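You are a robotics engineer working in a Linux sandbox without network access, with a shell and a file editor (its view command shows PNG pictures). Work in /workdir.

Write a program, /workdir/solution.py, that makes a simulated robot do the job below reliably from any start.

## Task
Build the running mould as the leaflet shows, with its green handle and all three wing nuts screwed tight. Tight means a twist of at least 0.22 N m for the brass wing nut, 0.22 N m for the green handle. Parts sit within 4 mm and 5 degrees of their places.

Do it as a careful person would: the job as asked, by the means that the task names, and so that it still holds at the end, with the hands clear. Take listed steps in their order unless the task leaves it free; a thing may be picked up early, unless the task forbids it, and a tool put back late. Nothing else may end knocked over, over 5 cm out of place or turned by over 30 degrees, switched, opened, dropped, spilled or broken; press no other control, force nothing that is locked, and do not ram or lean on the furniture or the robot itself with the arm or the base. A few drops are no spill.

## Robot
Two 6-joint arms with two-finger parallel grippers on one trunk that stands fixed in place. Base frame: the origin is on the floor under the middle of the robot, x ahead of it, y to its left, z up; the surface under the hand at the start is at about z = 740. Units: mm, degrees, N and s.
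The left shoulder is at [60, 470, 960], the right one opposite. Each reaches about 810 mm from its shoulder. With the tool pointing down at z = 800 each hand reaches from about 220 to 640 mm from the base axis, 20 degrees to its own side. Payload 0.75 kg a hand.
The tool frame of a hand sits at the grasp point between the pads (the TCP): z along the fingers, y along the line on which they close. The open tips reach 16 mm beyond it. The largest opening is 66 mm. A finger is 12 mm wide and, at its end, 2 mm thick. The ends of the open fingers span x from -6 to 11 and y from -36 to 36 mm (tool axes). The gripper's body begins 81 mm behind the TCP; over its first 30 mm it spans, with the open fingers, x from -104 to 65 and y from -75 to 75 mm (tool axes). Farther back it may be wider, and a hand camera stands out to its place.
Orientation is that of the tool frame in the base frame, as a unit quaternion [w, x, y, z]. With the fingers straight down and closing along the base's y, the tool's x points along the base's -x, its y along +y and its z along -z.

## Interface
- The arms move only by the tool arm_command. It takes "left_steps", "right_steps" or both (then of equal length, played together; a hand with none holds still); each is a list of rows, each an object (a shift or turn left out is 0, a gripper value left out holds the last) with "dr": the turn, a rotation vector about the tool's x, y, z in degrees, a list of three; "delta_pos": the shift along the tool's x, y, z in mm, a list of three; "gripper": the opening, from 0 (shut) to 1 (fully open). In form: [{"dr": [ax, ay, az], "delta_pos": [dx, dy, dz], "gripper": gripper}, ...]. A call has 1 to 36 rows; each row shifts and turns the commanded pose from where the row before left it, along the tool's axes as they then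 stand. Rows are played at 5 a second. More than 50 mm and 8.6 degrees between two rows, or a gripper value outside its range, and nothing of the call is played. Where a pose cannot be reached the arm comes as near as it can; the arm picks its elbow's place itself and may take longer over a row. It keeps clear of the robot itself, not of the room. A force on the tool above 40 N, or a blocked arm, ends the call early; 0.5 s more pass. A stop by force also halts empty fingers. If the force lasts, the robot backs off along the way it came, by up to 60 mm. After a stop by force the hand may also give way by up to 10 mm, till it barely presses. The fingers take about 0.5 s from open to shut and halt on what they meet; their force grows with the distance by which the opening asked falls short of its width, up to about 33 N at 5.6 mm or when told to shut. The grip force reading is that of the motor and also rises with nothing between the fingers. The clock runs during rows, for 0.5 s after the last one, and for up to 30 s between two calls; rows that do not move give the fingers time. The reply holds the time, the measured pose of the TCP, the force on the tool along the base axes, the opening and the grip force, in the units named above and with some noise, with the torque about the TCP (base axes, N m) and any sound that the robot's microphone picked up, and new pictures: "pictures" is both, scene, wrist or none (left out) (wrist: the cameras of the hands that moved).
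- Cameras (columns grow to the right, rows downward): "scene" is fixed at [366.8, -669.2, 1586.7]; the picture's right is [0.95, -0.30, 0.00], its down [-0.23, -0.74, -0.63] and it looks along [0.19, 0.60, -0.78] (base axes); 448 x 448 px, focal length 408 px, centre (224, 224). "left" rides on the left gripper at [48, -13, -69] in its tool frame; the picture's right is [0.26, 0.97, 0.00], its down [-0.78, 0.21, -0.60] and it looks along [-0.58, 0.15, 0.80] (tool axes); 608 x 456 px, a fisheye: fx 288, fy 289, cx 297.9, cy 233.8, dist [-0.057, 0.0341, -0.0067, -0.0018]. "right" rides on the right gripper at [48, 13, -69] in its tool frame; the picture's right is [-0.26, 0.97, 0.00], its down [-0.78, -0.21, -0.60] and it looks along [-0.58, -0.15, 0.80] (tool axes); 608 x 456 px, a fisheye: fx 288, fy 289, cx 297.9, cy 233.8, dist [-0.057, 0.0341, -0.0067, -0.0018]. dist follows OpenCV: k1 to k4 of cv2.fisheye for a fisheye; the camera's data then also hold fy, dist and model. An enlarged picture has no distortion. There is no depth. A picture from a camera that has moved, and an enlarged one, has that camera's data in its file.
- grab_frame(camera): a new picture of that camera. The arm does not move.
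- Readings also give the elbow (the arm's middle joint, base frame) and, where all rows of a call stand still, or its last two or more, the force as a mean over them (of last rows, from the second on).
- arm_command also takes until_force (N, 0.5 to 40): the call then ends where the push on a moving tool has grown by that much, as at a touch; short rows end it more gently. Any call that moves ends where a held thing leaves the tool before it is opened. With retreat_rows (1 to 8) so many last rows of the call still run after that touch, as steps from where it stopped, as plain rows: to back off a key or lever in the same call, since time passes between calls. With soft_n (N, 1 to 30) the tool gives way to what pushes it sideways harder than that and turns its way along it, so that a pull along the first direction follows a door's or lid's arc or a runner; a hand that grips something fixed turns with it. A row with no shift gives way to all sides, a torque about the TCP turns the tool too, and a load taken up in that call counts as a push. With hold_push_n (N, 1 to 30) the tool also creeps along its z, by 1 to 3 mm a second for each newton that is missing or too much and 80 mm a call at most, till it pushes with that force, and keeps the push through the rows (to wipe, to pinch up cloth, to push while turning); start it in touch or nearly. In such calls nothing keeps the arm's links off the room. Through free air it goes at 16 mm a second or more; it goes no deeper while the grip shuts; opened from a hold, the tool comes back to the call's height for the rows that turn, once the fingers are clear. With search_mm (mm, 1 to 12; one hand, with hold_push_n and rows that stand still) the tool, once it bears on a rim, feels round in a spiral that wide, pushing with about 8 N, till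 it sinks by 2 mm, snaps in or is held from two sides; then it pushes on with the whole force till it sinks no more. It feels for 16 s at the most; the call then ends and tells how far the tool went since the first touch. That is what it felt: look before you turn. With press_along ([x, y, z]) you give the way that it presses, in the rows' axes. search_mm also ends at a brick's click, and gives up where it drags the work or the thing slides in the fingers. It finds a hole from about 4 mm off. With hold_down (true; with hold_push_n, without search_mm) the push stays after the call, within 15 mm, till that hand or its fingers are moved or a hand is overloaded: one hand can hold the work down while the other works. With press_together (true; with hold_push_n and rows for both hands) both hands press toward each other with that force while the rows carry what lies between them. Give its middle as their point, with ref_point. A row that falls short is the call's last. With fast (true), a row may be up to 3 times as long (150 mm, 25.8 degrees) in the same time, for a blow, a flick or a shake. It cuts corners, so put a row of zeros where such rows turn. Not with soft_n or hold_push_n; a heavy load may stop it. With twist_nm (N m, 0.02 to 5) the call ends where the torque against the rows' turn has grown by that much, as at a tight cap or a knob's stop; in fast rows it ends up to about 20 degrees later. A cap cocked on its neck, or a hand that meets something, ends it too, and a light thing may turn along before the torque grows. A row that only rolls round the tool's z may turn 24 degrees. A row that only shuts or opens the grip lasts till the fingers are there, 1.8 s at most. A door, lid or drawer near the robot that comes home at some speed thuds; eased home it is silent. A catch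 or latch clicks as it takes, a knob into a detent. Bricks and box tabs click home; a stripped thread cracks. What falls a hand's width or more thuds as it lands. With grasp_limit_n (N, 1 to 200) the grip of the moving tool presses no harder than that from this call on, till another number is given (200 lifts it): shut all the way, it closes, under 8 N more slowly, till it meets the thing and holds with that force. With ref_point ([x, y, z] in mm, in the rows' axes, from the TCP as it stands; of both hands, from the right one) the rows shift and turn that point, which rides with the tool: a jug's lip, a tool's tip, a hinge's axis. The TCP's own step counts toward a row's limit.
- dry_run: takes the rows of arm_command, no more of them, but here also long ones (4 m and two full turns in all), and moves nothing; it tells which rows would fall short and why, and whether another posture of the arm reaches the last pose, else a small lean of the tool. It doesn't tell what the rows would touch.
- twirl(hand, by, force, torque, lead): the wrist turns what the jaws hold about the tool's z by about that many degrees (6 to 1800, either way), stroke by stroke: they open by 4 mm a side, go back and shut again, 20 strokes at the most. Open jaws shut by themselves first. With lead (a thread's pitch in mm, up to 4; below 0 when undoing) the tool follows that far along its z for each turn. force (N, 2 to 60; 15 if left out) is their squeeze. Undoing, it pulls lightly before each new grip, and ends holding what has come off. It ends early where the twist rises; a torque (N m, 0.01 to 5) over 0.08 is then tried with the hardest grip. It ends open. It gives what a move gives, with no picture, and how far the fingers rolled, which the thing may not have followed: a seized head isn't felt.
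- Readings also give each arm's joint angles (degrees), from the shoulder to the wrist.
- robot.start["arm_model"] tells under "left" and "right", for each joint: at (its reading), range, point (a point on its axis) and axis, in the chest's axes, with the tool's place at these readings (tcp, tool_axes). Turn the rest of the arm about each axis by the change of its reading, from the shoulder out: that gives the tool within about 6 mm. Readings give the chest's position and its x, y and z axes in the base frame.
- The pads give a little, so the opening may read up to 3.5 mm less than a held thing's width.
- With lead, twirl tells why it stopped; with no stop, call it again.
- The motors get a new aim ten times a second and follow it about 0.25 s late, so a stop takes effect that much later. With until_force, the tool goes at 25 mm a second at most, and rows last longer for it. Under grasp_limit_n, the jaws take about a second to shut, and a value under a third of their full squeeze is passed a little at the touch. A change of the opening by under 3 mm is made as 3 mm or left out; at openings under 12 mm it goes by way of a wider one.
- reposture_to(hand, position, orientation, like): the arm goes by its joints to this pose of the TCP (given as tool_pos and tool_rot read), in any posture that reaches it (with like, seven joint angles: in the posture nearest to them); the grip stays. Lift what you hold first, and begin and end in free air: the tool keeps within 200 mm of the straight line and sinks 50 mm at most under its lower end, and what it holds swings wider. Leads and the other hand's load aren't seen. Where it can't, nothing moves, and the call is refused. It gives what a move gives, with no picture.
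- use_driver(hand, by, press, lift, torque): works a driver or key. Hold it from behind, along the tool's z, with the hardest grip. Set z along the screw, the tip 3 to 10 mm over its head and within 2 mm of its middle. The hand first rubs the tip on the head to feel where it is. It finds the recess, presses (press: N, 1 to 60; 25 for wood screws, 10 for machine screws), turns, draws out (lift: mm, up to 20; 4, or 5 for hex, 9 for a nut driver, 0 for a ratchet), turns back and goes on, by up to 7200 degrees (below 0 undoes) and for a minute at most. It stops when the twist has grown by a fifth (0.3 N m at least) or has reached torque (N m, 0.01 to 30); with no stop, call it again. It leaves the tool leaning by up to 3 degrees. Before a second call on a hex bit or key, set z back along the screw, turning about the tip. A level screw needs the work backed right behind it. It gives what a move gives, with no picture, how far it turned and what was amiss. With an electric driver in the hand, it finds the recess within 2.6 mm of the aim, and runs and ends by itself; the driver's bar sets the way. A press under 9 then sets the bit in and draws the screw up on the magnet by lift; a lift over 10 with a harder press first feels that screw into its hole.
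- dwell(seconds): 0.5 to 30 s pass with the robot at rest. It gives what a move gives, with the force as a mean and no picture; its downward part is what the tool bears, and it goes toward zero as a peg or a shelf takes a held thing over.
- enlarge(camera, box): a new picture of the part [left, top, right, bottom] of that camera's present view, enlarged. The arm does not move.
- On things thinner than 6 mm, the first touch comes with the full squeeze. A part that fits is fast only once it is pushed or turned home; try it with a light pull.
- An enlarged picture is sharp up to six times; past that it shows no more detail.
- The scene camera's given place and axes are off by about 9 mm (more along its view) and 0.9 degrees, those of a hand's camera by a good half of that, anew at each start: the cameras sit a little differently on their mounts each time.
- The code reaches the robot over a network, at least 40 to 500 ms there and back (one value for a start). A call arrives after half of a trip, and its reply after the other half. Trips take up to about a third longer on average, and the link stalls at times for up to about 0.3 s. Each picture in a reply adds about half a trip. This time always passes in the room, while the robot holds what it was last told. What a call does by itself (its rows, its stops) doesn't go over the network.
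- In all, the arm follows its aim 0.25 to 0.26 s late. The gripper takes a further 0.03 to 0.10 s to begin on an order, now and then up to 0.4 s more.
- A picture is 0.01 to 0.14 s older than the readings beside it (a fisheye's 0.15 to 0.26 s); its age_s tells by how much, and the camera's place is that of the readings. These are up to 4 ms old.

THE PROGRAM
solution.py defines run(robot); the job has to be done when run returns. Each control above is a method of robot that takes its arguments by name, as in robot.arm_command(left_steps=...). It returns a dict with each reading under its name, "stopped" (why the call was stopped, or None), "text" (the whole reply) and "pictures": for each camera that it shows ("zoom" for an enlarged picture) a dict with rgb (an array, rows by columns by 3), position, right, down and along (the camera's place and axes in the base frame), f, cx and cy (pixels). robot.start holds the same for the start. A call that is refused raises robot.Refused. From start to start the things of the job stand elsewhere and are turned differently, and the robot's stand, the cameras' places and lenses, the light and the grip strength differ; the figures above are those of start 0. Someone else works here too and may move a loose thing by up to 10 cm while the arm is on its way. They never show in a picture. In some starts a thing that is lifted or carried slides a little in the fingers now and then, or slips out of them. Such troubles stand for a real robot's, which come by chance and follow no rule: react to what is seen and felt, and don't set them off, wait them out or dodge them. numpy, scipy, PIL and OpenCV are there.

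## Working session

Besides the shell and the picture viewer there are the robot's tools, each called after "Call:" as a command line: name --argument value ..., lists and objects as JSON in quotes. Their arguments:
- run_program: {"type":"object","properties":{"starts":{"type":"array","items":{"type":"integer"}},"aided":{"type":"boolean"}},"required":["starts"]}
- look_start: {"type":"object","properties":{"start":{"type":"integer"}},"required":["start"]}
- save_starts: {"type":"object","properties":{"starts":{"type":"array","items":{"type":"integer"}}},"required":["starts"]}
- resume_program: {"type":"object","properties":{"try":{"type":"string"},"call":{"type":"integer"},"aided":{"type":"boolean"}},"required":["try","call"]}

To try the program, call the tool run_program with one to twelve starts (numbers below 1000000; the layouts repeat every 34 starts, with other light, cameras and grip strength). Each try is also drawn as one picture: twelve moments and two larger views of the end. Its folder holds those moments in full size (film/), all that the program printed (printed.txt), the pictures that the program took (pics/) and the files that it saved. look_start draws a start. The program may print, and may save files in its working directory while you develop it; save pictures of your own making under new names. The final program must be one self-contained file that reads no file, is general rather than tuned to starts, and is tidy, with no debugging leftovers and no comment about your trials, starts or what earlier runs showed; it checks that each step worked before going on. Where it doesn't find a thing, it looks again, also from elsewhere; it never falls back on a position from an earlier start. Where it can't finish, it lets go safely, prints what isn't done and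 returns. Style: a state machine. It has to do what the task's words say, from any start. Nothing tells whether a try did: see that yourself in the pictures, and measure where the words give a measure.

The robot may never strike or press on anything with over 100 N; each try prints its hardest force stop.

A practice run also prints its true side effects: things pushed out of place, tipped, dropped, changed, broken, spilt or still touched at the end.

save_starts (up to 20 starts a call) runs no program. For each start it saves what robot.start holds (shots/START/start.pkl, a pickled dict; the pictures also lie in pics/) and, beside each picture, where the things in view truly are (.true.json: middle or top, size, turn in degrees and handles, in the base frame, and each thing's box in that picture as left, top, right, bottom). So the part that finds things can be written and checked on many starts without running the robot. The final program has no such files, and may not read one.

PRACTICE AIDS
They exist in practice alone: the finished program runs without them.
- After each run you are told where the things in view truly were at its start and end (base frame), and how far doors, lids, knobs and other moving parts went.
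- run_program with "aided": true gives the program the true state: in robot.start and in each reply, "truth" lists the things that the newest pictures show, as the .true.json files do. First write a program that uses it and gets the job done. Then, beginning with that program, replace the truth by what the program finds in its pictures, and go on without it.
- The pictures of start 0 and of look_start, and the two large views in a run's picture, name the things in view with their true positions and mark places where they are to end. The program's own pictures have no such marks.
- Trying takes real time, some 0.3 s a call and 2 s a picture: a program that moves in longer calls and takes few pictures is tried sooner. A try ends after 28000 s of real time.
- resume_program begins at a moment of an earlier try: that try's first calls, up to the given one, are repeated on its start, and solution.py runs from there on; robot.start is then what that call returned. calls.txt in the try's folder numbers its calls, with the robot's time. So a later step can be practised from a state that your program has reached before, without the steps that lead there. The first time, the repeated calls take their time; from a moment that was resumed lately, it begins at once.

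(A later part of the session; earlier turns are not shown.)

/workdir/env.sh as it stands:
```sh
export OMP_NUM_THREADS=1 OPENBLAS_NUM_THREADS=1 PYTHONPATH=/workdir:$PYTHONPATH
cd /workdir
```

```bash
. /workdir/env.sh; cd /workdir; cat src/p9z*.py; cat src/p8*.py
```

```text
# ---------------------------------------------------------------- the job

THINGS = dict(leaflet=1, stock=1, slipper=1, brace=2, template=1, rest=1, handle=1, nut=3)
PATIENCE, ASKEW = 8, 0.8


class Job(Screwer):
    """The state machine: a state for each step of the leaflet, and one that deals with setbacks."""

    def __init__(self, robot):
        super().__init__(robot)
        self.site = self.trouble = None
        self.parts, self.finished, self.setbacks = {}, set(), collections.Counter()

    def run(self):
        handlers = {State.SURVEY: self.look_about, State.PREPARE: self.prepare, State.SLIPPER: self.set_slipper,
                    State.CHECK: self.check, State.RECOVER: self.recover, State.GIVE_UP: self.give_up}
        handlers.update({state: functools.partial(self.screw_on if place.part in SCREWS else self.put_on, state)
                         for state, place in PLACES.items() if place.stud})
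        state = self.pending()
        while state is not State.DONE:
            try:
                trace(self, '==', state.name)
                state = handlers[state]()
            except Exception as trouble:
                print(f'{state.name}: {trouble}')
                trace(self, blame(trouble))
                self.trouble = trouble
                self.setbacks[self.pending()] += 1
                if state is State.GIVE_UP:
                    return
                state = State.RECOVER if self.setbacks[self.pending()] < PATIENCE else State.GIVE_UP

    def pending(self):
        return next(state for state in State if state not in self.finished)

    def finish(self, state):
        self.finished.add(state)
        return self.pending()

    def part(self, state):
        """The part for a step: of like parts, the one in a hand, or else by the shortest ways."""
        if state in self.parts and self.parts[state].base:
            return self.parts[state]
        name = PLACES[state].part
        steps = [s for s, place in PLACES.items() if place.part == name and not (s in self.parts and self.parts[s].base)]
        loose, held = [body for body in self.named(name) if not body.base], [arm.load for arm in self.arms]

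        def cost(order):
            ways = [norm(body.centre - (self.site @ PLACES[s].seats[0])[:3, 3]) ** 2 for s, body in zip(steps, order)]
            return order[0] not in held, sum(ways)

        self.parts.update(zip(steps, min(itertools.permutations(loose), key=cost)))
        return self.parts[state]

    def look_about(self):
        """Calibrates the arms and finds all things; what is missing is sought again from other postures."""
        self.bodies, views = [], self.survey(10.0 * bool(self.setbacks))
        if not calibrate(self.arms, views):
            raise Setback('the pictures of the bench do not agree')
        self.bench = bench_outline(views)
        for again in (False, True):
            for name, count in THINGS.items():
                if len(self.named(name)) < count:
                    self.bodies += find(views, name, self.bench, self.bodies, count - len(self.named(name)))
            missing = [name for name, count in THINGS.items() if len(self.named(name)) < count]
            trace(self, *[f'{b.name[:4]} {b.score:.2f}' for b in self.bodies], missing)
            if missing and not again:
                views += self.survey(10.0)
        if set(missing) - {'leaflet'}:
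            raise Setback(f'not found: {", ".join(missing)}')
        return self.finish(State.SURVEY)

    def prepare(self):
        """Chooses where to build, and clears that site."""
        if self.site is None:
            self.site = self.best_site()
            trace(self, 'site', self.site[:2, 3], azimuth(self.site[:3, 0]), gap(self.site, self.slipper.T))
        self.make_room(False)
        return self.finish(State.PREPARE)

    def best_site(self):
        """The site that does best in a rehearsal, of those that look about as good at first sight."""
        options = []
        for site, rough in zip(*sites(self, self.slipper)):
            if all(rough + 16 < cost for cost, _ in options):
                options.append((rough + self.rehearse(site), site))
                trace(self, 'site?', site[:2, 3], azimuth(site[:3, 0]), rough, options[-1][0] - rough)
        return min(options, key=lambda option: option[0])[1]

    def rehearse(self, site):
        """What it would cost to bring the large parts to a site and to tighten the screws there."""
        stage, cost, mould = copy.copy(self), 0.0, ghosts(site)
        fixtures = [body for body in self.bodies if body.name not in GRASPS]
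        gone = [body for body in self.others(*fixtures) if min(separation(body, ghost) for ghost in mould[:2]) < ELBOW_ROOM]
        for index, (state, place) in enumerate(PLACES.items()):
            if place.part in SCREWS:
                stage.bodies, screw = fixtures + mould[:index + 1], mould[index]
                cost += min(2 * max(stage.team(state, screw.at(screw.T @ pose(rz(yaw))))[0] for yaw in (0, 60, 120)), 2 * DEAD_END)
            elif place.part != 'brace':
                body = self.named(place.part)[0]
                cost += min(Plan(self, body, site @ place.seats, 0.0, mould[:index], gone=gone).total, DEAD_END)
                gone.append(body)
        return cost

    def make_room(self, foresee):
        """Puts aside the parts that lie on the site and, with foresight, those that the mould would bar the way to."""
        self.reserved = ghosts(self.site)
        states = [state for state, place in PLACES.items() if place.stud and state not in self.finished]
        for state in states * 2:
            body, standing = self.part(state), ghosts(self.site, state)
            task, held = (body, self.site @ PLACES[state].seats, 0.0, standing), any(arm.load is body for arm in self.arms)
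            if body.base:
                continue
            if foresee and not held and not self.failures[body] and picking_cost(self, body, self.others(body)) > AWKWARD and best_slide(self, body):
                self.slide(body)
            move = held or min(separation(body, ghost) for ghost in standing[:2]) < ELBOW_ROOM - 6
            if foresee and not move:
                gone = [self.part(earlier) for earlier in states[:states.index(state)]]
                move = Plan(self, *task, aside=True).total + 0.7 < min(Plan(self, *task, gone=gone).total, DEAD_END)
            if move:
                self.put_aside(*task)

    def put_aside(self, body, goals, costs, standing):
        step = self.bring(body, goals, costs, standing, True)
        self.put(step.arm, step.T)

    def set_slipper(self):
        if (np.array(gap(self.site, self.slipper.T)) > (12, 5)).any():
            step = self.bring(self.slipper, [self.site])
            self.put(step.arm, step.T)
        self.site = levelled(self.slipper.T, BENCH)
        self.make_room(True)
        return self.finish(State.SLIPPER)

    def put_on(self, state):
        body = self.part(state)
        if not body.base:
            step = self.bring(body, self.seats(state))
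            self.lower(step.arm, state, int(np.argmin([gap(seat, step.T)[1] for seat in self.seats(state)])))
        return self.finish(state)

    def screw_on(self, state):
        body, stud = self.part(state), PLACES[state].stud
        if not body.base:
            self.start_thread(state, body)
        self.run_down(body, stud, self.seats(state)[0, 2, 3])
        if state is State.HANDLE:
            self.clamp(body)
        else:
            self.tighten(state, body)
        return self.finish(state)

    def clamp(self, handle):
        """Tightens the handle, and does so anew if it has clamped the stock askew."""
        for attempt in range(4):
            if attempt:
                self.wrench(State.HANDLE, handle, 0, undo=True)
            self.square(handle)
            self.tighten(State.HANDLE, handle)
            self.overview(2)
            if abs(self.skew) < ASKEW + 0.1 * attempt:
                return

    def check(self):
        """Looks the mould over from several sides and takes the hands away."""
        views = self.overview(3)
        for state, body in self.parts.items():
            twin = body.at(body.T)
            score = refine(views, twin, self.others(body), loose=slack(2, 2))
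            trace(self, state.name, score, difference(twin.T, body.T))
            if score < SEEN or norm(twin.centre - body.centre) > 4:
                print(f'The {state.name.lower().replace("_", " ")} was not seen in its place at the end.')
        for arm in self.arms:
            self.park(arm)
        print('All steps are done.')
        return State.DONE

    def free_hands(self, anyhow):
        for arm in self.arms:
            if arm.load and arm.width < 0.5 * arm.grasp.width:
                self.dropped(arm)
            if not arm.load and arm.width > 3 and self.clearance(arm, arm.q) < 15:
                self.grip(arm, arm.width + 16)
        for arm in sorted(self.arms, key=lambda arm: bool(arm.load)):
            self.back_off(arm)
        for arm in self.arms:
            if arm.load:
                self.unload(arm, anyhow)

    def try_place(self, views, body):
        """Mounts a lost part if the views show it in its place or on its stud."""
        state = self.pending()
        if self.parts.get(state) is not body or body.base:
            return
        self.track(nearest_views(views, self.slipper, self.others(self.slipper), 4))
        places, screw = self.seats(state), body.name in SCREWS
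        twin = body.at(shifted(places[0], 3 * screw * Z))
        known = self.others(body)
        score = best_fit(nearest_views(views, twin, known, 4), twin, known, shifted(places, 3 * screw * Z), slack([1, 1, 3], [1, 1, 15]))
        off = twin.T[:3, 3] - places[0, :3, 3]
        trace(self, 'in place?', score, off)
        if score > 0.5 and norm(off[:2]) < 3 and off[2] < (7.5 if screw else 2.5):
            self.mount(body, twin.T)

    def draw_away(self, body):
        """Draws the mould by its handle away from a part that it bars the way to."""
        screws = [state for state, place in PLACES.items() if place.part in SCREWS and state not in self.finished]
        by = mould_shift(self, body, screws) if not body.base else None
        trace(self, 'draw away', by)
        if by is not None:
            arm = self.clasp(self.parts[State.HANDLE], 'centre', lambda T: -T[:3, 0] @ self.slipper.T[:3, 1])
            self.line(arm, shifted(arm.tool(), by), 25)
            self.slipper.T = shifted(self.slipper.T, by)
            self.grip(arm, WIDE)
            self.back_off(arm)
            self.overview(2)
            self.site = levelled(self.slipper.T, BENCH)
            self.reserved, self.failures[body] = ghosts(self.site), 0

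    def recover(self):
        """Frees the hands and looks again where everything is."""
        count, lost = self.setbacks[self.pending()], getattr(self.trouble, 'body', None)
        self.free_hands(count > 2)
        if State.SURVEY in self.finished:
            views, loose = self.survey(10.0 * (count > 1)), self.others(*(arm.load for arm in self.arms))
            if lost in loose:
                views += self.look_round(lost, 3, 200 + lost.shape.radius)
                self.review(views, [self.slipper])
                self.try_place(views, lost)
            if lost in self.review(views, loose):
                raise Lost(lost, 'is nowhere to be seen')
            if not any(body.base for body in self.bodies):
                self.finished.discard(State.SLIPPER)
            elif State.HANDLE in self.finished and lost in loose and (isinstance(self.trouble, Stuck) or self.failures[lost] > 2):
                self.draw_away(lost)
        return self.pending()

    def give_up(self):
        """Says what is not done, puts down what is held and takes the hands away."""
        print('Not done:', ', '.join(state.name.lower().replace('_', ' ') for state in PLACES if state not in self.finished))
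        try:
            self.free_hands(True)
        finally:
            for arm in self.arms:
                self.park(arm)
        return State.DONE


def run(robot):
    Job(robot).run()
# ---------------------------------------------------------------- handling the parts

SEEN = 0.36
NEAR = 14.0
DRAG = 8.0


class Stuck(Setback):
    """No hand can get at a part."""

    def __init__(self, body):
        super().__init__(f'there is no free way to move the {body.name}')
        self.body = body


def levelled(T, z):
    return pose(rz(azimuth(T[:3, 0])), [T[0, 3], T[1, 3], z])


def grip_slack(arm):
    return slack([3, 1, 3], [2, 6, 2], arm.tool()[:3, :3], arm.tool()[:3, 3] - arm.load.centre)


def best_fit(views, body, known, starts, loose, reaches=(8, 4, 2)):
    """Fits the body from each of these poses, leaves it at the best and returns its score."""
    twins = [body.at(T) for T in starts]
    scores = [refine(views, twin, known, reaches, loose) for twin in twins]
    best = int(np.argmax(np.array(scores) + 0.01 * (np.arange(len(scores)) == 0)))
    body.T = twins[best].T
    return scores[best]


class Handler(Rig):
    """Looks for the parts, picks them up, passes them on and puts them down."""

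    def glance(self, arm):
        """Pictures from the arm at rest, and from the other if that observes its load; they tell how the load sits in the fingers."""
        self.play(arm, [arm.aim])
        views = [self.view(each) for each in (arm, self.other(arm))[:2 if arm.load and arm.observed else 1]]
        if arm.load:
            self.inspect(arm, views)
        return views

    def inspect(self, arm, views):
        body, tool = arm.load, arm.tool()
        if arm.width < 0.5 * arm.grasp.width:
            raise self.dropped(arm)
        loose, known = grip_slack(arm), self.others(body)
        seeming, slides = shifted(arm.hold, arm.illusion), [pose(None, by * X) for by in (0, -3, 3)]
        score = best_fit(views, body, known, [tool @ slide @ seeming for slide in slides], loose)
        if score < 0.85 * arm.sureness:
            slides = [pose(ry(tip), x * X + z * Z) for tip, x, z in itertools.product((0, -9, 9), (0, -6, 6), (0, -4, 4))]
            score = best_fit(views, body, known, [body.T] + [tool @ slide @ seeming for slide in slides], loose)
        if score < SEEN:
            swings = [turned(seeming, ry(swing), PAD_X * X + 12 * Z) for swing in range(-150, 151, 12)]
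            score = best_fit(views, body, known, [body.T] + [tool @ swing for swing in swings], loose)
        trace(self, 'inspect', body.name, f'{score:.2f}', difference(inv(tool) @ body.T, seeming), arm.width, arm.illusion)
        arm.sureness = score
        arm.carry(body, shifted(inv(tool) @ body.T, -arm.illusion) if score > 0.7 * SEEN else arm.hold)

    def confirm(self, views, body):
        """Fits a part that lies on the bench to new pictures."""
        before, known = body.T, self.others(body)
        score = best_fit(views, body, known, [before] + rolled(body), None)
        if score < 0.55:
            shifts = [shifted(before, by) for by in circle(4, 6)] + [shifted(before, by) for by in circle(9, 10)]
            score = best_fit(views, body, known, [body.T] + shifts, None)
        trace(self, 'confirm', body.name, f'{score:.2f}', difference(body.T, before))
        if score < SEEN:
            body.T = before
            raise Lost(body, 'is not where it was')

    def vantage(self, arm, body, distances, heights=(45, 60, 80), taken=(), shunned=(), blind=np.zeros(3)):
        """A posture from which the arm's camera sees a body well.

        It looks neither as the taken views do nor along the blind direction, and keeps clear of these postures of the other arm.
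        """
        cameras, other = [], self.other(arm)
        for distance, bearing, height, roll in itertools.product(distances, range(0, 360, 30), heights, range(0, 360, 30)):
            back = rz(bearing) @ ry(-height) @ X
            if all(angle_between(back, view.centre - body.centre) > 30 for view in taken):
                cameras.append(frame(-back, rz(roll) @ X, body.centre + distance * back) @ pose(rx(-12)))
        cameras = np.array(cameras)
        tools = cameras @ inv(arm.eye())
        postures = arm.postures(tools)
        cost = strain(arm, tools) + np.nan_to_num(np.abs(postures - arm.q) @ [1, 1, 1, 0.5, 0.5, 0.3]) / 150
        sights = cameras[:, :3, 3] - body.centre
        cost += norm(sights) / 50 + 3 * ramp(np.abs(unit(sights) @ blind), 0.55, 0.9)
        points, found = apply(body.T, probes(body.name)[0][:40]), []
        for index in np.argsort(cost)[:np.isfinite(cost).sum()]:
            q, hand = postures[index], arm.hand(tools[index])
            if len(found) < 30 and self.clearance(arm, q) > 25 and all(arm_gap(arm, q, [hand], other, theirs) > 30 for theirs in shunned):
                view = View(arm.picture, cameras[index], [arm.hand(hand.T, whole=False), other.hand()])
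                found.append((cost[index] + 4 * (1 - view.sees(points, self.others(body, other.load)).mean()), q))
        return min(found, key=lambda f: f[0], default=(np.inf, None))

    def look_round(self, body, count, distance):
        """Pictures of a body's place from several sides, taken by empty hands."""
        views = []
        for _ in range(count):
            options = [(*self.vantage(arm, body, [distance], taken=views), arm) for arm in self.arms if not arm.load]
            cost, goal, arm = min(options, key=lambda option: option[0], default=(np.inf, None, None))
            if np.isfinite(cost):
                self.go(arm, goal)
                views += self.glance(arm)
        return views

    def review(self, views, bodies):
        """Fits these bodies to new views, and searches them for those that are not where they were; returns the missing."""
        doubts, missing = {}, []
        for body in bodies:
            twin, known = body.at(body.T), self.others(body)
            near = nearest_views(views, twin, known, 6) if body.base is None else []
            score = refine(near, twin, known) if near else 1.0
            body.T = twin.T if score > SEEN else body.T
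            if score < 0.55:
                doubts[body] = score
        for body, score in list(doubts.items()):
            known = self.others(*doubts, *(other for other in self.bodies if other.base is body))
            found = find(views, body.name, self.bench, known, fallen=True)
            if not found and score < SEEN and body.name in GRASPS:
                found = find_tumbled(views, body.name, self.bench, known)
            trace(self, 'doubt', body.name, score, *[x for f in found for x in (f.score, difference(f.T, body.T))])
            if found and found[0].score > max(score, 0.45):
                body.T = found[0].T
            elif score < SEEN:
                missing.append(body)
            del doubts[body]
        return missing

    def park(self, arm):
        self.other(arm).observed = False
        self.back_off(arm)
        self.go(arm, PARK)

    def reach(self, arm, T):
        """Takes the tool to a pose by a free way; the other arm makes room."""
        self.park(self.other(arm))
        self.go(arm, self.posture(arm, T))

    def place(self, arm, T, within=1.2, speed=60.0):
        self.line(arm, T, speed)
        return self.settle(arm, T, within, 3)

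    def withdraw(self, arm, T, speed=60.0):
        """Takes the tool straight away to a pose, or upwards as best it can."""
        if np.isfinite(arm.postures(np.array([blend(arm.tool(), T, share) for share in (0.3, 0.6, 1)]))).all():
            self.line(arm, T, speed)
        else:
            self.follow(arm, [arm.raised(arm.q, RISE)], 0.2)

    def back_off(self, arm):
        """Takes a hand away from what it is near: a load upwards, empty fingers by the freest way."""
        def freedom(way):
            postures = arm.postures(np.array([shifted(arm.tool(), by * way) for by in (8, 20, 35)]))
            return sum(self.clearance(arm, q) if np.isfinite(q).all() else -FAR for q in postures)

        if arm.push:
            arm.push = 0.0
            self.withdraw(arm, shifted(arm.tool(), 12 * Z), 20)
        for _ in range(3):
            if self.clearance(arm, arm.q) < 15:
                way = Z if arm.load else max((Z, -way_in(arm.tool()), -arm.tool()[:3, 2]), key=freedom)
                self.withdraw(arm, shifted(arm.tool(), 35 * way))

    def ready(self, arm, opening):
        """Sets empty fingers to an opening, after raising them till they have the room for it."""
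        self.back_off(arm)
        for _ in range(3):
            if room(arm, arm.q, [arm.hand(arm.tool(), width) for width in np.linspace(arm.width, opening, 4)], self.bodies) < 12:
                self.withdraw(arm, shifted(arm.tool(), 35 * Z))
        self.grip(arm, opening)

    def lean(self, arm, force):
        """Bears down with this force on what the hand touches or grips."""
        way, aims = bool(force) * np.clip(np.nan_to_num(arm.postures(shifted(arm.tool(), -8 * Z)) - arm.q) / 0.2, -1, 1), []
        for arm.push in np.linspace(arm.push, force, 5):
            aims.append(arm.aim_for(arm.q, way))
        self.play(arm, aims + aims[-1:])

    def press(self, arm, T, force):
        """Brings shut fingertips down on what they touch at T, and keeps them pressed on it."""
        self.place(arm, shifted(T, 10 * Z), 2.5)
        self.line(arm, shifted(T, -Z), 20)
        self.lean(arm, force)
        trace(self, 'pressing', difference(arm.tool(), T)[:3], angle_between(T[:3, 2], -Z))
        if arm.tool()[2, 3] < T[2, 3] - 4:
            raise Setback('the fingertips have missed what they were to press on')

    def take(self, arm, body, grasp):
        """Closes the fingers on a part that they stand round."""
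        self.grip(arm, 0)
        if not -4.5 < arm.width - grasp.width < 4:
            width = arm.width
            self.grip(arm, grasp.opening)
            raise Lost(body, f'was not gripped as meant: the fingers closed to {width:.0f} mm')
        seen, meant = inv(arm.tool()) @ body.T, inv(grasp.T)
        tip = rvec(seen[:3, :3] @ meant[:3, :3].T)[1]
        slide = apply(seen @ grasp.T, np.zeros(3)) * [1, 0, 1]
        arm.grasp, arm.sureness, arm.illusion, arm.observed = grasp, 0.55, np.zeros(3), False
        arm.carry(body, pose(ry(tip), slide) @ meant)

    def gauge(self, arm):
        """Learns how far the camera misjudges a narrow load, while that still stands where it is known to be."""
        known = arm.hold
        self.glance(arm)
        arm.illusion = (arm.hold @ inv(known))[:3, 3] * [1, 0, 1]
        arm.carry(arm.load, shifted(arm.hold, -arm.illusion))

    def pick(self, arm, body, grasp):
        """Lifts a part, unless a close look shows that it does not lie right for this grasp."""
        self.ready(arm, grasp.opening)
        for back, move in ((RISE, self.reach), (NEAR, self.place)):
            move(arm, backed(body.T @ grasp.T, back))
            self.confirm(self.glance(arm), body)
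            T = body.T @ grasp.T
            beyond = np.isnan(arm.postures(np.array([T, backed(T, NEAR), shifted(T, 20 * Z)]))).any()
            if beyond or abs(T[2, 1]) > grasp.slant + 0.05 or lowest(arm.hand(T, grasp.opening)) < -2:
                self.failures[body, grasp] += int(beyond)
                return self.back_off(arm)
        self.failures[body, grasp] += 1
        self.line(arm, T, 30)
        if self.settle(arm, T, 0.8, 3) > 4:
            raise Lost(body, 'could not be reached: the fingers met something')
        self.take(arm, body, grasp)
        self.failures[body, grasp] -= 1
        if body.name == 'stock':
            self.gauge(arm)
        start, lie = arm.tool(), body.T
        self.withdraw(arm, shifted(start, RISE * Z))
        self.glance(arm)
        if arm.sureness < SEEN or gap(arm.hold, inv(grasp.T))[1] > 25:
            self.line(arm, shifted(start, 3 * Z), 30)
            self.let_go(arm)
            body.T, self.failures[body, grasp] = lie, self.failures[body, grasp] + 1
            raise Lost(body, 'did not hang in the fingers as meant')
        self.back_off(arm)

    def let_go(self, arm, aloft=False):
        self.grip(arm, arm.grasp.opening)
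        arm.load = None
        self.withdraw(arm, backed(arm.tool(), RISE, aloft))

    def put(self, arm, T):
        body = arm.load
        self.reach(arm, shifted(T, RISE * Z) @ inv(arm.hold))
        self.glance(arm)
        down = shifted(T, max(-1, -lowest(arm.hand(T @ inv(arm.hold), arm.grasp.opening))) * Z) @ inv(arm.hold)
        self.place(arm, shifted(down, 7 * Z))
        self.line(arm, down, 15)
        self.let_go(arm)
        body.T = T
        self.confirm(self.glance(arm), body)

    def unload(self, arm, anyhow):
        """Puts a load down where it can be taken again; if need be, lets go of it as it is held, just above the bench."""
        body = arm.load
        steps = Plan(self, body, [body.T], np.inf, aside=True).steps
        if len(steps) == 1:
            return self.put(arm, steps[0].T)
        poses, costs = set_downs(self, body, [body.T[:3, :3]])
        tools = poses @ inv(arm.hold)
        tools = shifted(tools, max(0, 3 - lowest(arm.hand(tools[0], arm.grasp.opening))) * Z)
        for T in tools[np.argsort(costs + strain(arm, tools))[:300 * anyhow]]:
            if tightness(arm, T, arm.grasp.opening, self.others(body)) < 1:
                return self.put(arm, T @ arm.hold)

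    def hand_over(self, giver, T, taker, grasp):
        body, views = giver.load, []
        self.reach(giver, T @ inv(giver.hold))
        self.glance(giver)
        self.grip(taker, grasp.opening)
        self.go(taker, self.posture(taker, backed(body.T @ grasp.T, RISE, True)))
        for back, slides in ((RISE, itertools.product((0, -6, 6), (0, -5, 5, -10, 10))), (NEAR, [(0, 0)])):
            self.place(taker, backed(body.T @ grasp.T, back, True))
            views += self.glance(taker)
            before, starts = body.T, [giver.tool() @ shifted(giver.hold, [x, 0, z]) for x, z in slides]
            score = best_fit(views, body, self.others(body), starts, slack(3, 4))
            trace(self, 'taker sees', score, difference(inv(giver.tool()) @ body.T, giver.hold))
            giver.hold = inv(giver.tool()) @ (body.T if score > SEEN else before)
        self.failures[body, grasp] += 1
        self.place(taker, body.T @ grasp.T, 1.0, 30)
        self.take(taker, body, grasp)
        self.failures[body, grasp] -= 1
        self.let_go(giver, True)
        self.glance(taker)

    def slide(self, body):
        """With shut fingertips, slides a part that no grasp gets at along the bench."""
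        way = best_slide(self, body)
        if not way:
            raise Stuck(body)
        (arm, T, by, pressing), before = way, body.centre
        trace(self, 'slide', body.name, arm.name, by, angle_between(T[:3, 2], -Z), pressing)
        self.ready(arm, 0)
        self.reach(arm, backed(T, RISE))
        self.confirm(self.glance(arm), body)
        self.failures[body] += 1
        T = shifted(T, (body.centre - before) * [1, 1, 0])
        if pressing:
            self.press(arm, T, DRAG)
            self.line(arm, shifted(arm.tool(), by), 40)
        else:
            self.place(arm, backed(T, NEAR))
            self.place(arm, T, speed=30)
            self.line(arm, shifted(T, by + 8 * unit(by)), 40)
            self.line(arm, shifted(T, by))
        trace(self, 'slid', difference(arm.tool(), shifted(T, by))[:3])
        body.T = shifted(body.T, by)
        self.ready(arm, OPEN)
        views = self.look_round(body, 2, 200 + body.shape.radius)
        starts = [shifted(turned(body.T, rz(yaw), body.centre), -short * unit(by)) for short in (0, 10, 20, 30) for yaw in (0, -12, 12, -24, 24)]
        best_fit(views, body, self.others(body), starts, None, (12, 8, 4, 2))
        if self.review(views, [body]):
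            raise Lost(body, 'has not slid as meant')

    def bring(self, body, goals, costs=0.0, ghosts=(), aside=False):
        """Moves a part till a hand holds it ready for the last step of its plan; returns that step."""
        for _ in range(10):
            steps = Plan(self, body, goals, costs, ghosts, aside).steps
            trace(self, body.name, show(steps))
            if not steps and any(arm.load is body for arm in self.arms):
                raise Stuck(body)
            if not steps:
                self.slide(body)
                continue
            step = steps[0]
            if len(steps) == 1:
                return step
            if step.kind == START:
                body.T = step.T
                self.pick(step.arm, body, step.grasp)
            elif step.kind == DOWN:
                self.put(step.arm, step.T)
            else:
                self.hand_over(step.arm, step.T, steps[1].arm, steps[1].grasp)
        raise Setback(f'the {body.name} does not get to its place')
```

```bash
. /workdir/env.sh; cd /workdir; sed -n 1,330p src/p7*.py
```

```text
# ---------------------------------------------------------------- grasps and the order of moves

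class Grasp:
    """The tool's pose in a part's frame. Only a final grasp can put the part in its place.

    On the bench, the line on which the fingers close may rise by the slant at the most.
    """

    def __init__(self, contact, approach, closing, depth, width, final, cost, slant=0.75):
        self.T = frame(approach, closing, contact) @ pose(None, [-PAD_X, 0, depth - TIP])
        self.width, self.final, self.cost, self.slant = width, final, cost, slant
        self.opening, self.floor = min(width + 17, OPEN), 0.3

    def at(self, T):
        """The grasp as it has turned out; with it, a part may be let go a little above the bench."""
        grasp = copy.copy(self)
        grasp.T, grasp.floor = T, -4.0
        return grasp


def fan(contact, approach, closing, depth, width, tilts, final=False, cost=0.0, slant=0.75):
    """Grasps at one place, tilted about the line on which the fingers close, either way round."""
    return [Grasp(contact, rmat(tilt * closing) @ approach, way * closing, depth, width, final, cost + abs(tilt) / 200, slant)
            for tilt in tilts for way in (1, -1)]


def on_axis(height, depth, width):
    """Grasps from above with the part's axis on that of the wrist."""
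    return [Grasp([0, way * PAD_X, height], -Z, way * X, depth, width, True, 0) for way in (1, -1)]


TILTS = (0, -15, 15, -30, 30, -45, 45, -57, 57)
WING_TIPS = [g for depth, tilts, cost in ((3.6, (45, 135), 0), (4.5, (65, 90, 115), 0), (3, (35, 145), 0.3))
             for g in fan([0, 0, 14.6], -Z, X, depth, 41, np.outer(tilts, (-1, 1)).ravel(), cost=cost, slant=0.15)]
GRASPS = dict(
    slipper=fan([4, 0, 10], -Z, Y, 5, 50, TILTS, True) + fan([19, 0, 29], -Z, Y, 7, 44, TILTS, True, 0.2)
    + fan([-19, 0, 29], -Z, Y, 7, 44, TILTS, True, 1.5)
    + [g for x, side in itertools.product((-16, 16), (-1, 1)) for g in fan([x, 16 * side, 19.75], -side * Y, Z, 4, 39.5, TILTS[:7], cost=1 - x / 50)],
    stock=fan([0, 10, 58], -Z, X, 12, 18, TILTS[:5], True) + fan([0, 55, 58], -Z, X, 12, 18, TILTS)
    + [g for side, (y, foot, cost) in itertools.product((-X, X), ((83, 35, 0.5), (64, 33.6, 0.8), (6, 18, 1.5)))
       for g in fan([0, y, 35 + foot / 2], side, Z, 5, 70 - foot, TILTS[:7], cost=cost)],
    brace=fan([0, 0, 8], -Z, Y, 4.5, 24, TILTS[:5], True) + fan([0, 0, 8.5], -Z, Y, 4, 24, TILTS[5:], True)
    + [g for x in (-55, 55) for g in fan([x, 0, 8], -Z, Y, 4.2, 24, (0, -25, 25, -45, 45), cost=0.7)]
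    + [g for side in (-Y, Y) for g in fan([30, 0, 5.8], side, Z, 7, 11.6, (0, -30, 30), cost=0.5)],
    nut=on_axis(15, 9, 41) + WING_TIPS
    + fan([0, 1, 5], -Y, Z, 3, 11, TILTS[:5], cost=1) + fan([0, 4, 4.6], -Y, Z, 3, 9.5, TILTS[:3], cost=1.4)
    + [g for side in (-1, 1) for g in fan([3 * side, 4.3, 4.6], -Y, Z, 3, 9.5, (44 * side, 52 * side), cost=1.6)]
    + [g for side in (-1, 1) for g in fan([-side, 7, 4.6], -Y, Z, 3, 9.5, [54 * side], cost=2.8)]
    + fan([0, 0, 4.5], Z, Y, 4, 15, (0, -30, 30, -60, 60), cost=1.5)
    + [g for side in (-1, 1) for g in fan([13.5 * side, 0, 10.5], -Y, unit([side, 0, -1]), 4, 10, (38 * side, 48 * side), cost=1.5)],
    handle=on_axis(32, 9, 36) + fan([0, 0, 32], -Z, X, 8, 36, np.outer((22, 38, 52, 77, 105, 122, 135, 160), (-1, 1)).ravel())
    + fan([0, 0, 22], -Y, Z, 5, 44, TILTS, cost=0.7)
    + [g for side in (-1, 1) for g in fan([0, 0, 32], -Y, unit([side, 0, 0.5]), 6, 39, (-35 * side, -42 * side, 42 * side, 55 * side), cost=1.5)],
    template=[g for y in (60, 82, 104) for g in fan([0, y, 64], -Z, X, 6, 23, TILTS, True, abs(y - 82) / 100)]
    + [g for y, z in ((63, 50.8), (82, 52), (101, 50.8)) for g in fan([10.5, y, z], -X, Z, 7.5, 41, (0, -20, 20, -40, 40))]
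    + [g for y in (55, 82, 109) for g in fan([-10.5, y, 64], X, Z, 6, 16, (0, -20, 20, -40, 40), cost=abs(y - 82) / 100)]
    + [g for y in (60, 104) for g in fan([0, y, 62], Z, X, 5, 23, (0, -20, 20, -40, 40))])


@functools.cache
def crowding(name, grasp):
    """A cost for how near the part comes to the hand's camera."""
    room = SHAPES[name].distance(apply(grasp.T, [[48, 0, -69]]))[0]
    return 3 * ramp(room, 65, 20) ** 2 if room > 15 else np.inf


def dislike(rig, body, grasp):
    """What speaks against a grasp wherever the part lies."""
    return grasp.cost + crowding(body.name, grasp) + 2 * rig.failures[body, grasp]


def way_in(T):
    """The direction in which open fingers come down on a part without touching it."""
    return unit(T[..., :3, 1] * T[..., 2:3, 1] - Z)


def backed(T, by, aloft=False):
    """The tool so far back on its way to a part that lies on the bench or is held aloft."""
    return shifted(T, -by * np.where(np.asarray(aloft)[..., None], T[..., :3, 2], way_in(T)))


RISE = 45.0
COMFORT = np.array([30, 9, 30, 50, 30, 45])


def leeway(q):
    return np.minimum(q - LIMITS[:, 0], LIMITS[:, 1] - q)


def strain(arm, tools, aloft=False, fine=False):
    """How awkward it is for the arm to come down to these tool poses; inf where it cannot. Fine work needs a bent elbow."""
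    q, above = arm.postures(tools), arm.postures(backed(tools, RISE, aloft))
    cost = (ramp(leeway(q), COMFORT, 0) ** 2).sum(-1) + (np.abs(q - above).max(-1) / 40) ** 2 + (q[..., 3] / 170) ** 2
    cost = cost + np.where(fine, np.maximum(65 - q[..., 2], 0) / 18, np.maximum(45 - q[..., 2], 0) / 14) ** 2
    return np.where(np.isfinite(cost) & (leeway(q) > COMFORT / 15).all(-1), cost, np.inf)


def grasp_strain(arm, grasp, poses, aloft=False, fine=False):
    """The strain of a grasp on a part at these poses; inf where the fingers would meet the bench."""
    tools, cost = poses @ grasp.T, np.full(len(poses), np.inf)
    aloft, fine = np.broadcast_arrays(aloft, fine, cost)[:2]
    heights = (tools[:, 2, :3] @ hand_shape(round(grasp.opening)).corners.T).min(1) + tools[:, 2, 3] - BENCH
    usable = (heights > grasp.floor) & (aloft | (np.abs(tools[:, 2, 1]) < grasp.slant))
    cost[usable] = strain(arm, tools[usable], aloft[usable], fine[usable])
    return cost


def tightness(arm, T, opening, bodies, ghosts=(), aloft=False, part=None):
    """A cost for how near the hand comes to things on its way to a pose; inf if it is too near, or meets the part it is after."""
    least = FAR
    for back in (0, 20, RISE):
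        tool = backed(T, back, aloft)
        q, hand = arm.postures(tool), arm.hand(tool, opening)
        if np.isnan(q).any() or part and separation(hand, part) < 1.5:
            return np.inf
        least = min(least, room(arm, q, [hand], bodies) - back / 10,
                    *(min(separation(hand, ghost), limb_gap(arm.limbs(q), ghost)) - 18 for ghost in ghosts))
    return 2 * ramp(least, 10, 1) ** 2 if least > 1 else np.inf


def aliases(body):
    """The poses that a part has as well; a round part's x axis is made level."""
    if body.name != 'handle':
        return np.array([body.T, body.T @ pose(rx(180), [0, 0, 11.6])][:2 if body.name == 'brace' else 1])
    axis = body.T[:3, 2]
    if abs(axis[2]) > 0.9:
        return np.array([body.T @ pose(rz(yaw)) for yaw in range(0, 360, 15)])
    return frame(axis, Z, body.T[:3, 3])[None]


def picking_cost(rig, body, others):
    """The cost of the easiest grasp on a part as it lies among others."""
    poses, best = aliases(body), np.inf
    options = [(cost + dislike(rig, body, grasp), arm, T, grasp) for arm in rig.arms for grasp in GRASPS[body.name]
               for cost, T in zip(grasp_strain(arm, grasp, poses), poses)]
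    for cost, arm, T, grasp in sorted(options, key=lambda option: option[0]):
        if cost < best:
            best = min(best, cost + tightness(arm, T @ grasp.T, grasp.opening, others, part=body.at(T)))
    return best


GRID = 5.0
GRID_SIZE = ((WORK_AREA[1] - WORK_AREA[0]) / GRID).astype(int) + 40


def cells(points):
    return np.clip(np.rint((points[..., :2] - WORK_AREA[0]) / GRID).astype(np.int32) + 20, 0, GRID_SIZE - 1)


def look_up(table):
    return lambda points: table[tuple(np.moveaxis(cells(points), -1, 0))]


def heights(solids):
    """A map of the bench with the tops of these convex solids."""
    table = np.zeros(GRID_SIZE, np.float32)
    for corners in sorted(solids, key=lambda corners: corners[:, 2].max()):
        cv2.fillConvexPoly(table, cv2.convexHull(cells(corners)[:, ::-1].copy()), corners[:, 2].max())
    return table


def skyline(bodies, ghosts):
    """A function of places on the bench: how high a hand has to stay there."""
    tables = [cv2.dilate(heights([apply(body.T, hull) for body in group for hull in body.shape.hulls]), disc(size)) + margin
              for group, size, margin in ((bodies, 3, 3), (ghosts, 9, 20))]
    return look_up(np.maximum(*tables))


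def free_room(bench, bodies):
    """Functions of places on the bench: how far from its rim, and how far from these bodies."""
    masks = heights([bench.corners]) > 0, heights([apply(body.T, body.shape.corners) for body in bodies]) == 0
    return [look_up(GRID * np.minimum(cv2.distanceTransform(mask.astype(np.uint8), cv2.DIST_L2, 5), 100)) for mask in masks]


def lying_about(shape, turns, step):
    """Poses all over the near part of the bench."""
    places = np.mgrid[220:640:step, -560:561:step, :1].reshape(3, -1).T
    return np.vstack([shifted(np.repeat(resting(shape, R, np.zeros(2))[None], len(places), 0), places) for R in turns])


FRONT = 710.0
STABLE = dict(slipper=[np.eye(3)], stock=[np.eye(3), ry(90), ry(-90)], brace=[np.eye(3)], nut=[np.eye(3), rx(90) @ rz(17), rx(90) @ rz(-17)],
              handle=[np.eye(3), rx(77), rx(180)], template=[ry(90), ry(-69)])


def set_downs(rig, body, lies):
    """Poses in which a part may be put down on the bench's front in one of these lies, and a cost for the lack of room there."""
    poses = lying_about(body.shape, [rz(yaw) @ R for R in lies for yaw in range(0, 360, 30)], 40)
    rim, things = free_room(rig.bench, rig.others(body) + rig.reserved + [TRUNK])
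    points = spread(poses, probes(body.name)[1][:30])
    rim, things = np.minimum(rim(points), FRONT - points[..., 0]).min(1), things(points).min(1)
    cost = 1.5 * ramp(things, 100, 10) ** 2 + ramp(rim, 50, 10) ** 2 + norm(poses[:, :2, 3] - body.centre[:2]) / 700
    return poses[(rim > 15) & (things > 15)], cost[(rim > 15) & (things > 15)]


@functools.cache
def meeting_poses(name):
    """Poses in the air between the arms, where one hand may take a part from the other."""
    turns = Rotation.random(900, rng=0).as_matrix()
    places = np.random.default_rng(0).uniform([300, -50, BENCH + 170], [460, 50, BENCH + 240], (len(turns), 3))
    return np.array([pose(R, p - R @ SHAPES[name].centre) for R, p in zip(turns, places)])


@functools.cache
def clash(giving, taking):
    """A cost for how close two hands come with these grasps on one part."""
    giver, taker = (Body('', hand_shape(round(g.opening)), g.T) for g in (giving, taking))
    least = min(separation(giver.at(shifted(giver.T, -a * giver.T[:3, 2])), taker.at(shifted(taker.T, -b * taker.T[:3, 2])))
                for a, b in ((0, 0), (20, 0), (0, 20)))
    return 2 * ramp(least, 25, 6) ** 2 if least > 6 else np.inf


START, GOAL, DOWN, AIR = range(4)
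OVERHEAD = dict(slipper=45 * Z, stock=86 * Z, template=90 * Z + 40 * X, brace=56 * Z, nut=35 * Z, handle=35 * Z)
PASSING = dict(template=2, brace=2, stock=2, nut=6, slipper=6)
TAKERS = {name: WING_TIPS if name == 'nut' else [grasp for grasp in grasps if grasp.final] for name, grasps in GRASPS.items()}
AWKWARD, DEAD_END = 4.5, 24.0
Step = collections.namedtuple('Step', 'arm kind T grasp')


class Plan:
    """The cheapest chain of grasps, set-downs and handovers that takes a part to one of its goals.

    Each step is an arm with a grasp on the part at a pose. Collisions are checked only along the
    cheapest chain, and then the search is repeated, till a chain holds. Ghosts are what will stand
    on the bench when the part is needed, and some parts will be gone by then. A plan that puts the
    part aside is carried out before that, and ends at its first set-down.
    """

    def __init__(self, rig, body, goals, goal_costs=0.0, ghosts=(), aside=False, gone=()):
        self.rig, self.body, self.ghosts, self.aside, self.gone = rig, body, ghosts, aside, gone
        self.holder = next((k for k, arm in enumerate(rig.arms) if arm.load is body), None)
        self.grasps = GRASPS[body.name] + [arm.grasp for arm in rig.arms if arm.load is body]
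        downs, down_costs = set_downs(rig, body, STABLE[body.name])
        groups = [aliases(body), np.array(goals), downs,
                  meeting_poses(body.name)[:None if body.name in PASSING else 0]]
        self.poses, self.kind = np.vstack(groups), np.repeat(range(4), [len(group) for group in groups])
        self.extra = np.zeros(len(self.poses))
        self.extra[self.kind == GOAL], self.extra[self.kind == DOWN] = goal_costs, down_costs
        self.cost = np.empty((2, len(self.poses), len(self.grasps)), np.float32)
        goal, overhead = self.kind == GOAL, groups[GOAL] @ pose(None, OVERHEAD[body.name])
        for (k, arm), (index, grasp) in itertools.product(enumerate(rig.arms), enumerate(self.grasps)):
            cost = grasp_strain(arm, grasp, self.poses, self.kind == AIR, goal & (body.name != 'slipper'))
            cost[goal] += np.where(grasp.final & (leeway(arm.postures(overhead @ grasp.T)) > 3).all(1), 0, np.inf)
            self.cost[k, :, index] = cost + (dislike(rig, body, grasp) if grasp in GRASPS[body.name] else 0)
        self.prune()
        self.checked = set()
        self.total, self.steps = self.search()

    def prune(self):
        """Rules out the set-downs at which the hand would plainly be among other things."""
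        roof = skyline(self.rig.others(self.body, *self.gone) + [TRUNK], self.ghosts)
        for index, grasp in enumerate(self.grasps):
            nodes = np.flatnonzero((self.kind == DOWN) & np.isfinite(self.cost[..., index]).any(0))
            points = spread(self.poses[nodes] @ grasp.T, hand_shape(round(grasp.opening)).skin[::20])
            self.cost[:, nodes[(points[..., 2] < roof(points)).any(1)], index] = np.inf

    def cheapest(self):
        """The cheapest chain as far as is known: its cost, and the arm, pose and grasp of each step, as numbers."""
        count, cost = len(GRASPS[self.body.name]), self.cost
        ends, air = np.flatnonzero((self.kind == GOAL) | (self.kind == DOWN)), np.flatnonzero(self.kind == AIR)
        passing = np.full((2, len(self.grasps), count), np.inf)
        takers = [index for index, grasp in enumerate(GRASPS[self.body.name]) if grasp in TAKERS[self.body.name]]
        for (k, given), taken in itertools.product(np.argwhere(np.isfinite(cost[:, air]).any(1)), takers):
            passing[k, given, taken] = PASSING[self.body.name] + clash(self.grasps[given], self.grasps[taken])
            if np.isfinite(passing[k, given, taken]):
                passing[k, given, taken] += (cost[k, air, given] + cost[1 - k, air, taken]).min()
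        lying, legs = np.where(self.kind == GOAL, self.extra, np.inf), []
        for first in [False] * 3 + [True]:
            if first and self.aside:
                lying = np.where(self.kind == DOWN, np.minimum(lying, self.extra + DEAD_END), np.inf)
            putting = (cost[:, ends] + lying[ends, None]).min(1)
            once = np.minimum(putting, (passing + putting[::-1, None, :count]).min(2))
            holding = np.minimum(putting, (passing + once[::-1, None, :count]).min(2))
            legs.append((lying, putting, once, holding))
            lying = np.where(self.kind == GOAL, lying, self.extra + 2 + (cost + holding[:, None])[..., :count].min((0, 2)))

        node, chain = lying[self.kind == START].argmin(), []
        total = lying[node] if self.holder is None else holding[self.holder, count]
        for lying, putting, once, holding in legs[::-1] if np.isfinite(total) else []:
            if chain or self.holder is None:
                k, index = np.unravel_index((cost[:, node] + holding)[:, :count].argmin(), (2, count))
                chain.append((k, node, index))
            else:
                k, index = self.holder, count
            for now, then in ((holding, once), (once, putting)):
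                if now[k, index] < putting[k, index]:
                    taken = (passing[k, index] + then[1 - k, :count]).argmin()
                    node = air[(cost[k, air, index] + cost[1 - k, air, taken]).argmin()]
                    chain += [(k, node, index), (1 - k, node, taken)]
                    k, index = 1 - k, taken
            node = ends[(cost[k, ends, index] + lying[ends]).argmin()]
            chain.append((k, node, index))
            if self.kind[node] == GOAL or self.aside and lying[node] == self.extra[node] + DEAD_END:
                break
        return total, chain

    def tightness(self, k, node, index):
        grasp, kind = self.grasps[index], self.kind[node]
        if self.ghosts and kind == GOAL:
            return 0.0
        return tightness(self.rig.arms[k], self.poses[node] @ grasp.T, grasp.opening, self.rig.others(self.body, *self.gone),
                         self.ghosts if kind == DOWN or not self.aside else (), kind == AIR,
                         self.body.at(self.poses[node]) if grasp in GRASPS[self.body.name] else None)

    def search(self):
        """The cost and the steps of the cheapest chain that holds; no steps if there is none."""
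        for _ in range(150):
            (total, chain), before = self.cheapest(), self.cost.copy()
            first = self.holder is None and not self.checked
            starts = [tuple(step) for step in np.argwhere(np.isfinite(self.cost[:, self.kind == START]))] if first else []
            for step in set(chain + starts) - self.checked:
                self.cost[step] += self.tightness(*step)
                self.checked.add(step)
            for given, taken in zip(chain, chain[1:]):
                if self.kind[given[1]] == AIR and given[0] != taken[0] and not self.can_meet(given, taken):
                    self.cost[:, given[1]] = np.inf
            if all(self.cost[step] < before[step] + 0.1 for step in chain):
                steps = [Step(self.rig.arms[k], self.kind[node], self.poses[node], self.grasps[index]) for k, node, index in chain]
                return total, steps[:[step.kind for step in steps].index(DOWN) + 1] if self.aside and steps else steps
        return np.inf, []

    def can_meet(self, *steps):
        (giver, p), (taker, q) = ((self.rig.arms[k], self.rig.arms[k].postures(self.poses[node] @ self.grasps[index].T))
                                  for k, node, index in steps)
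        return min(norm(giver.limbs(p)[:, None] - taker.limbs(q)).min() - 2 * LIMB, limb_gap(giver.limbs(p), taker.hand(taker.tool(q))),
                   limb_gap(taker.limbs(q), giver.hand(giver.tool(p)))) > 30


def touches(spots, tilts, random):
```

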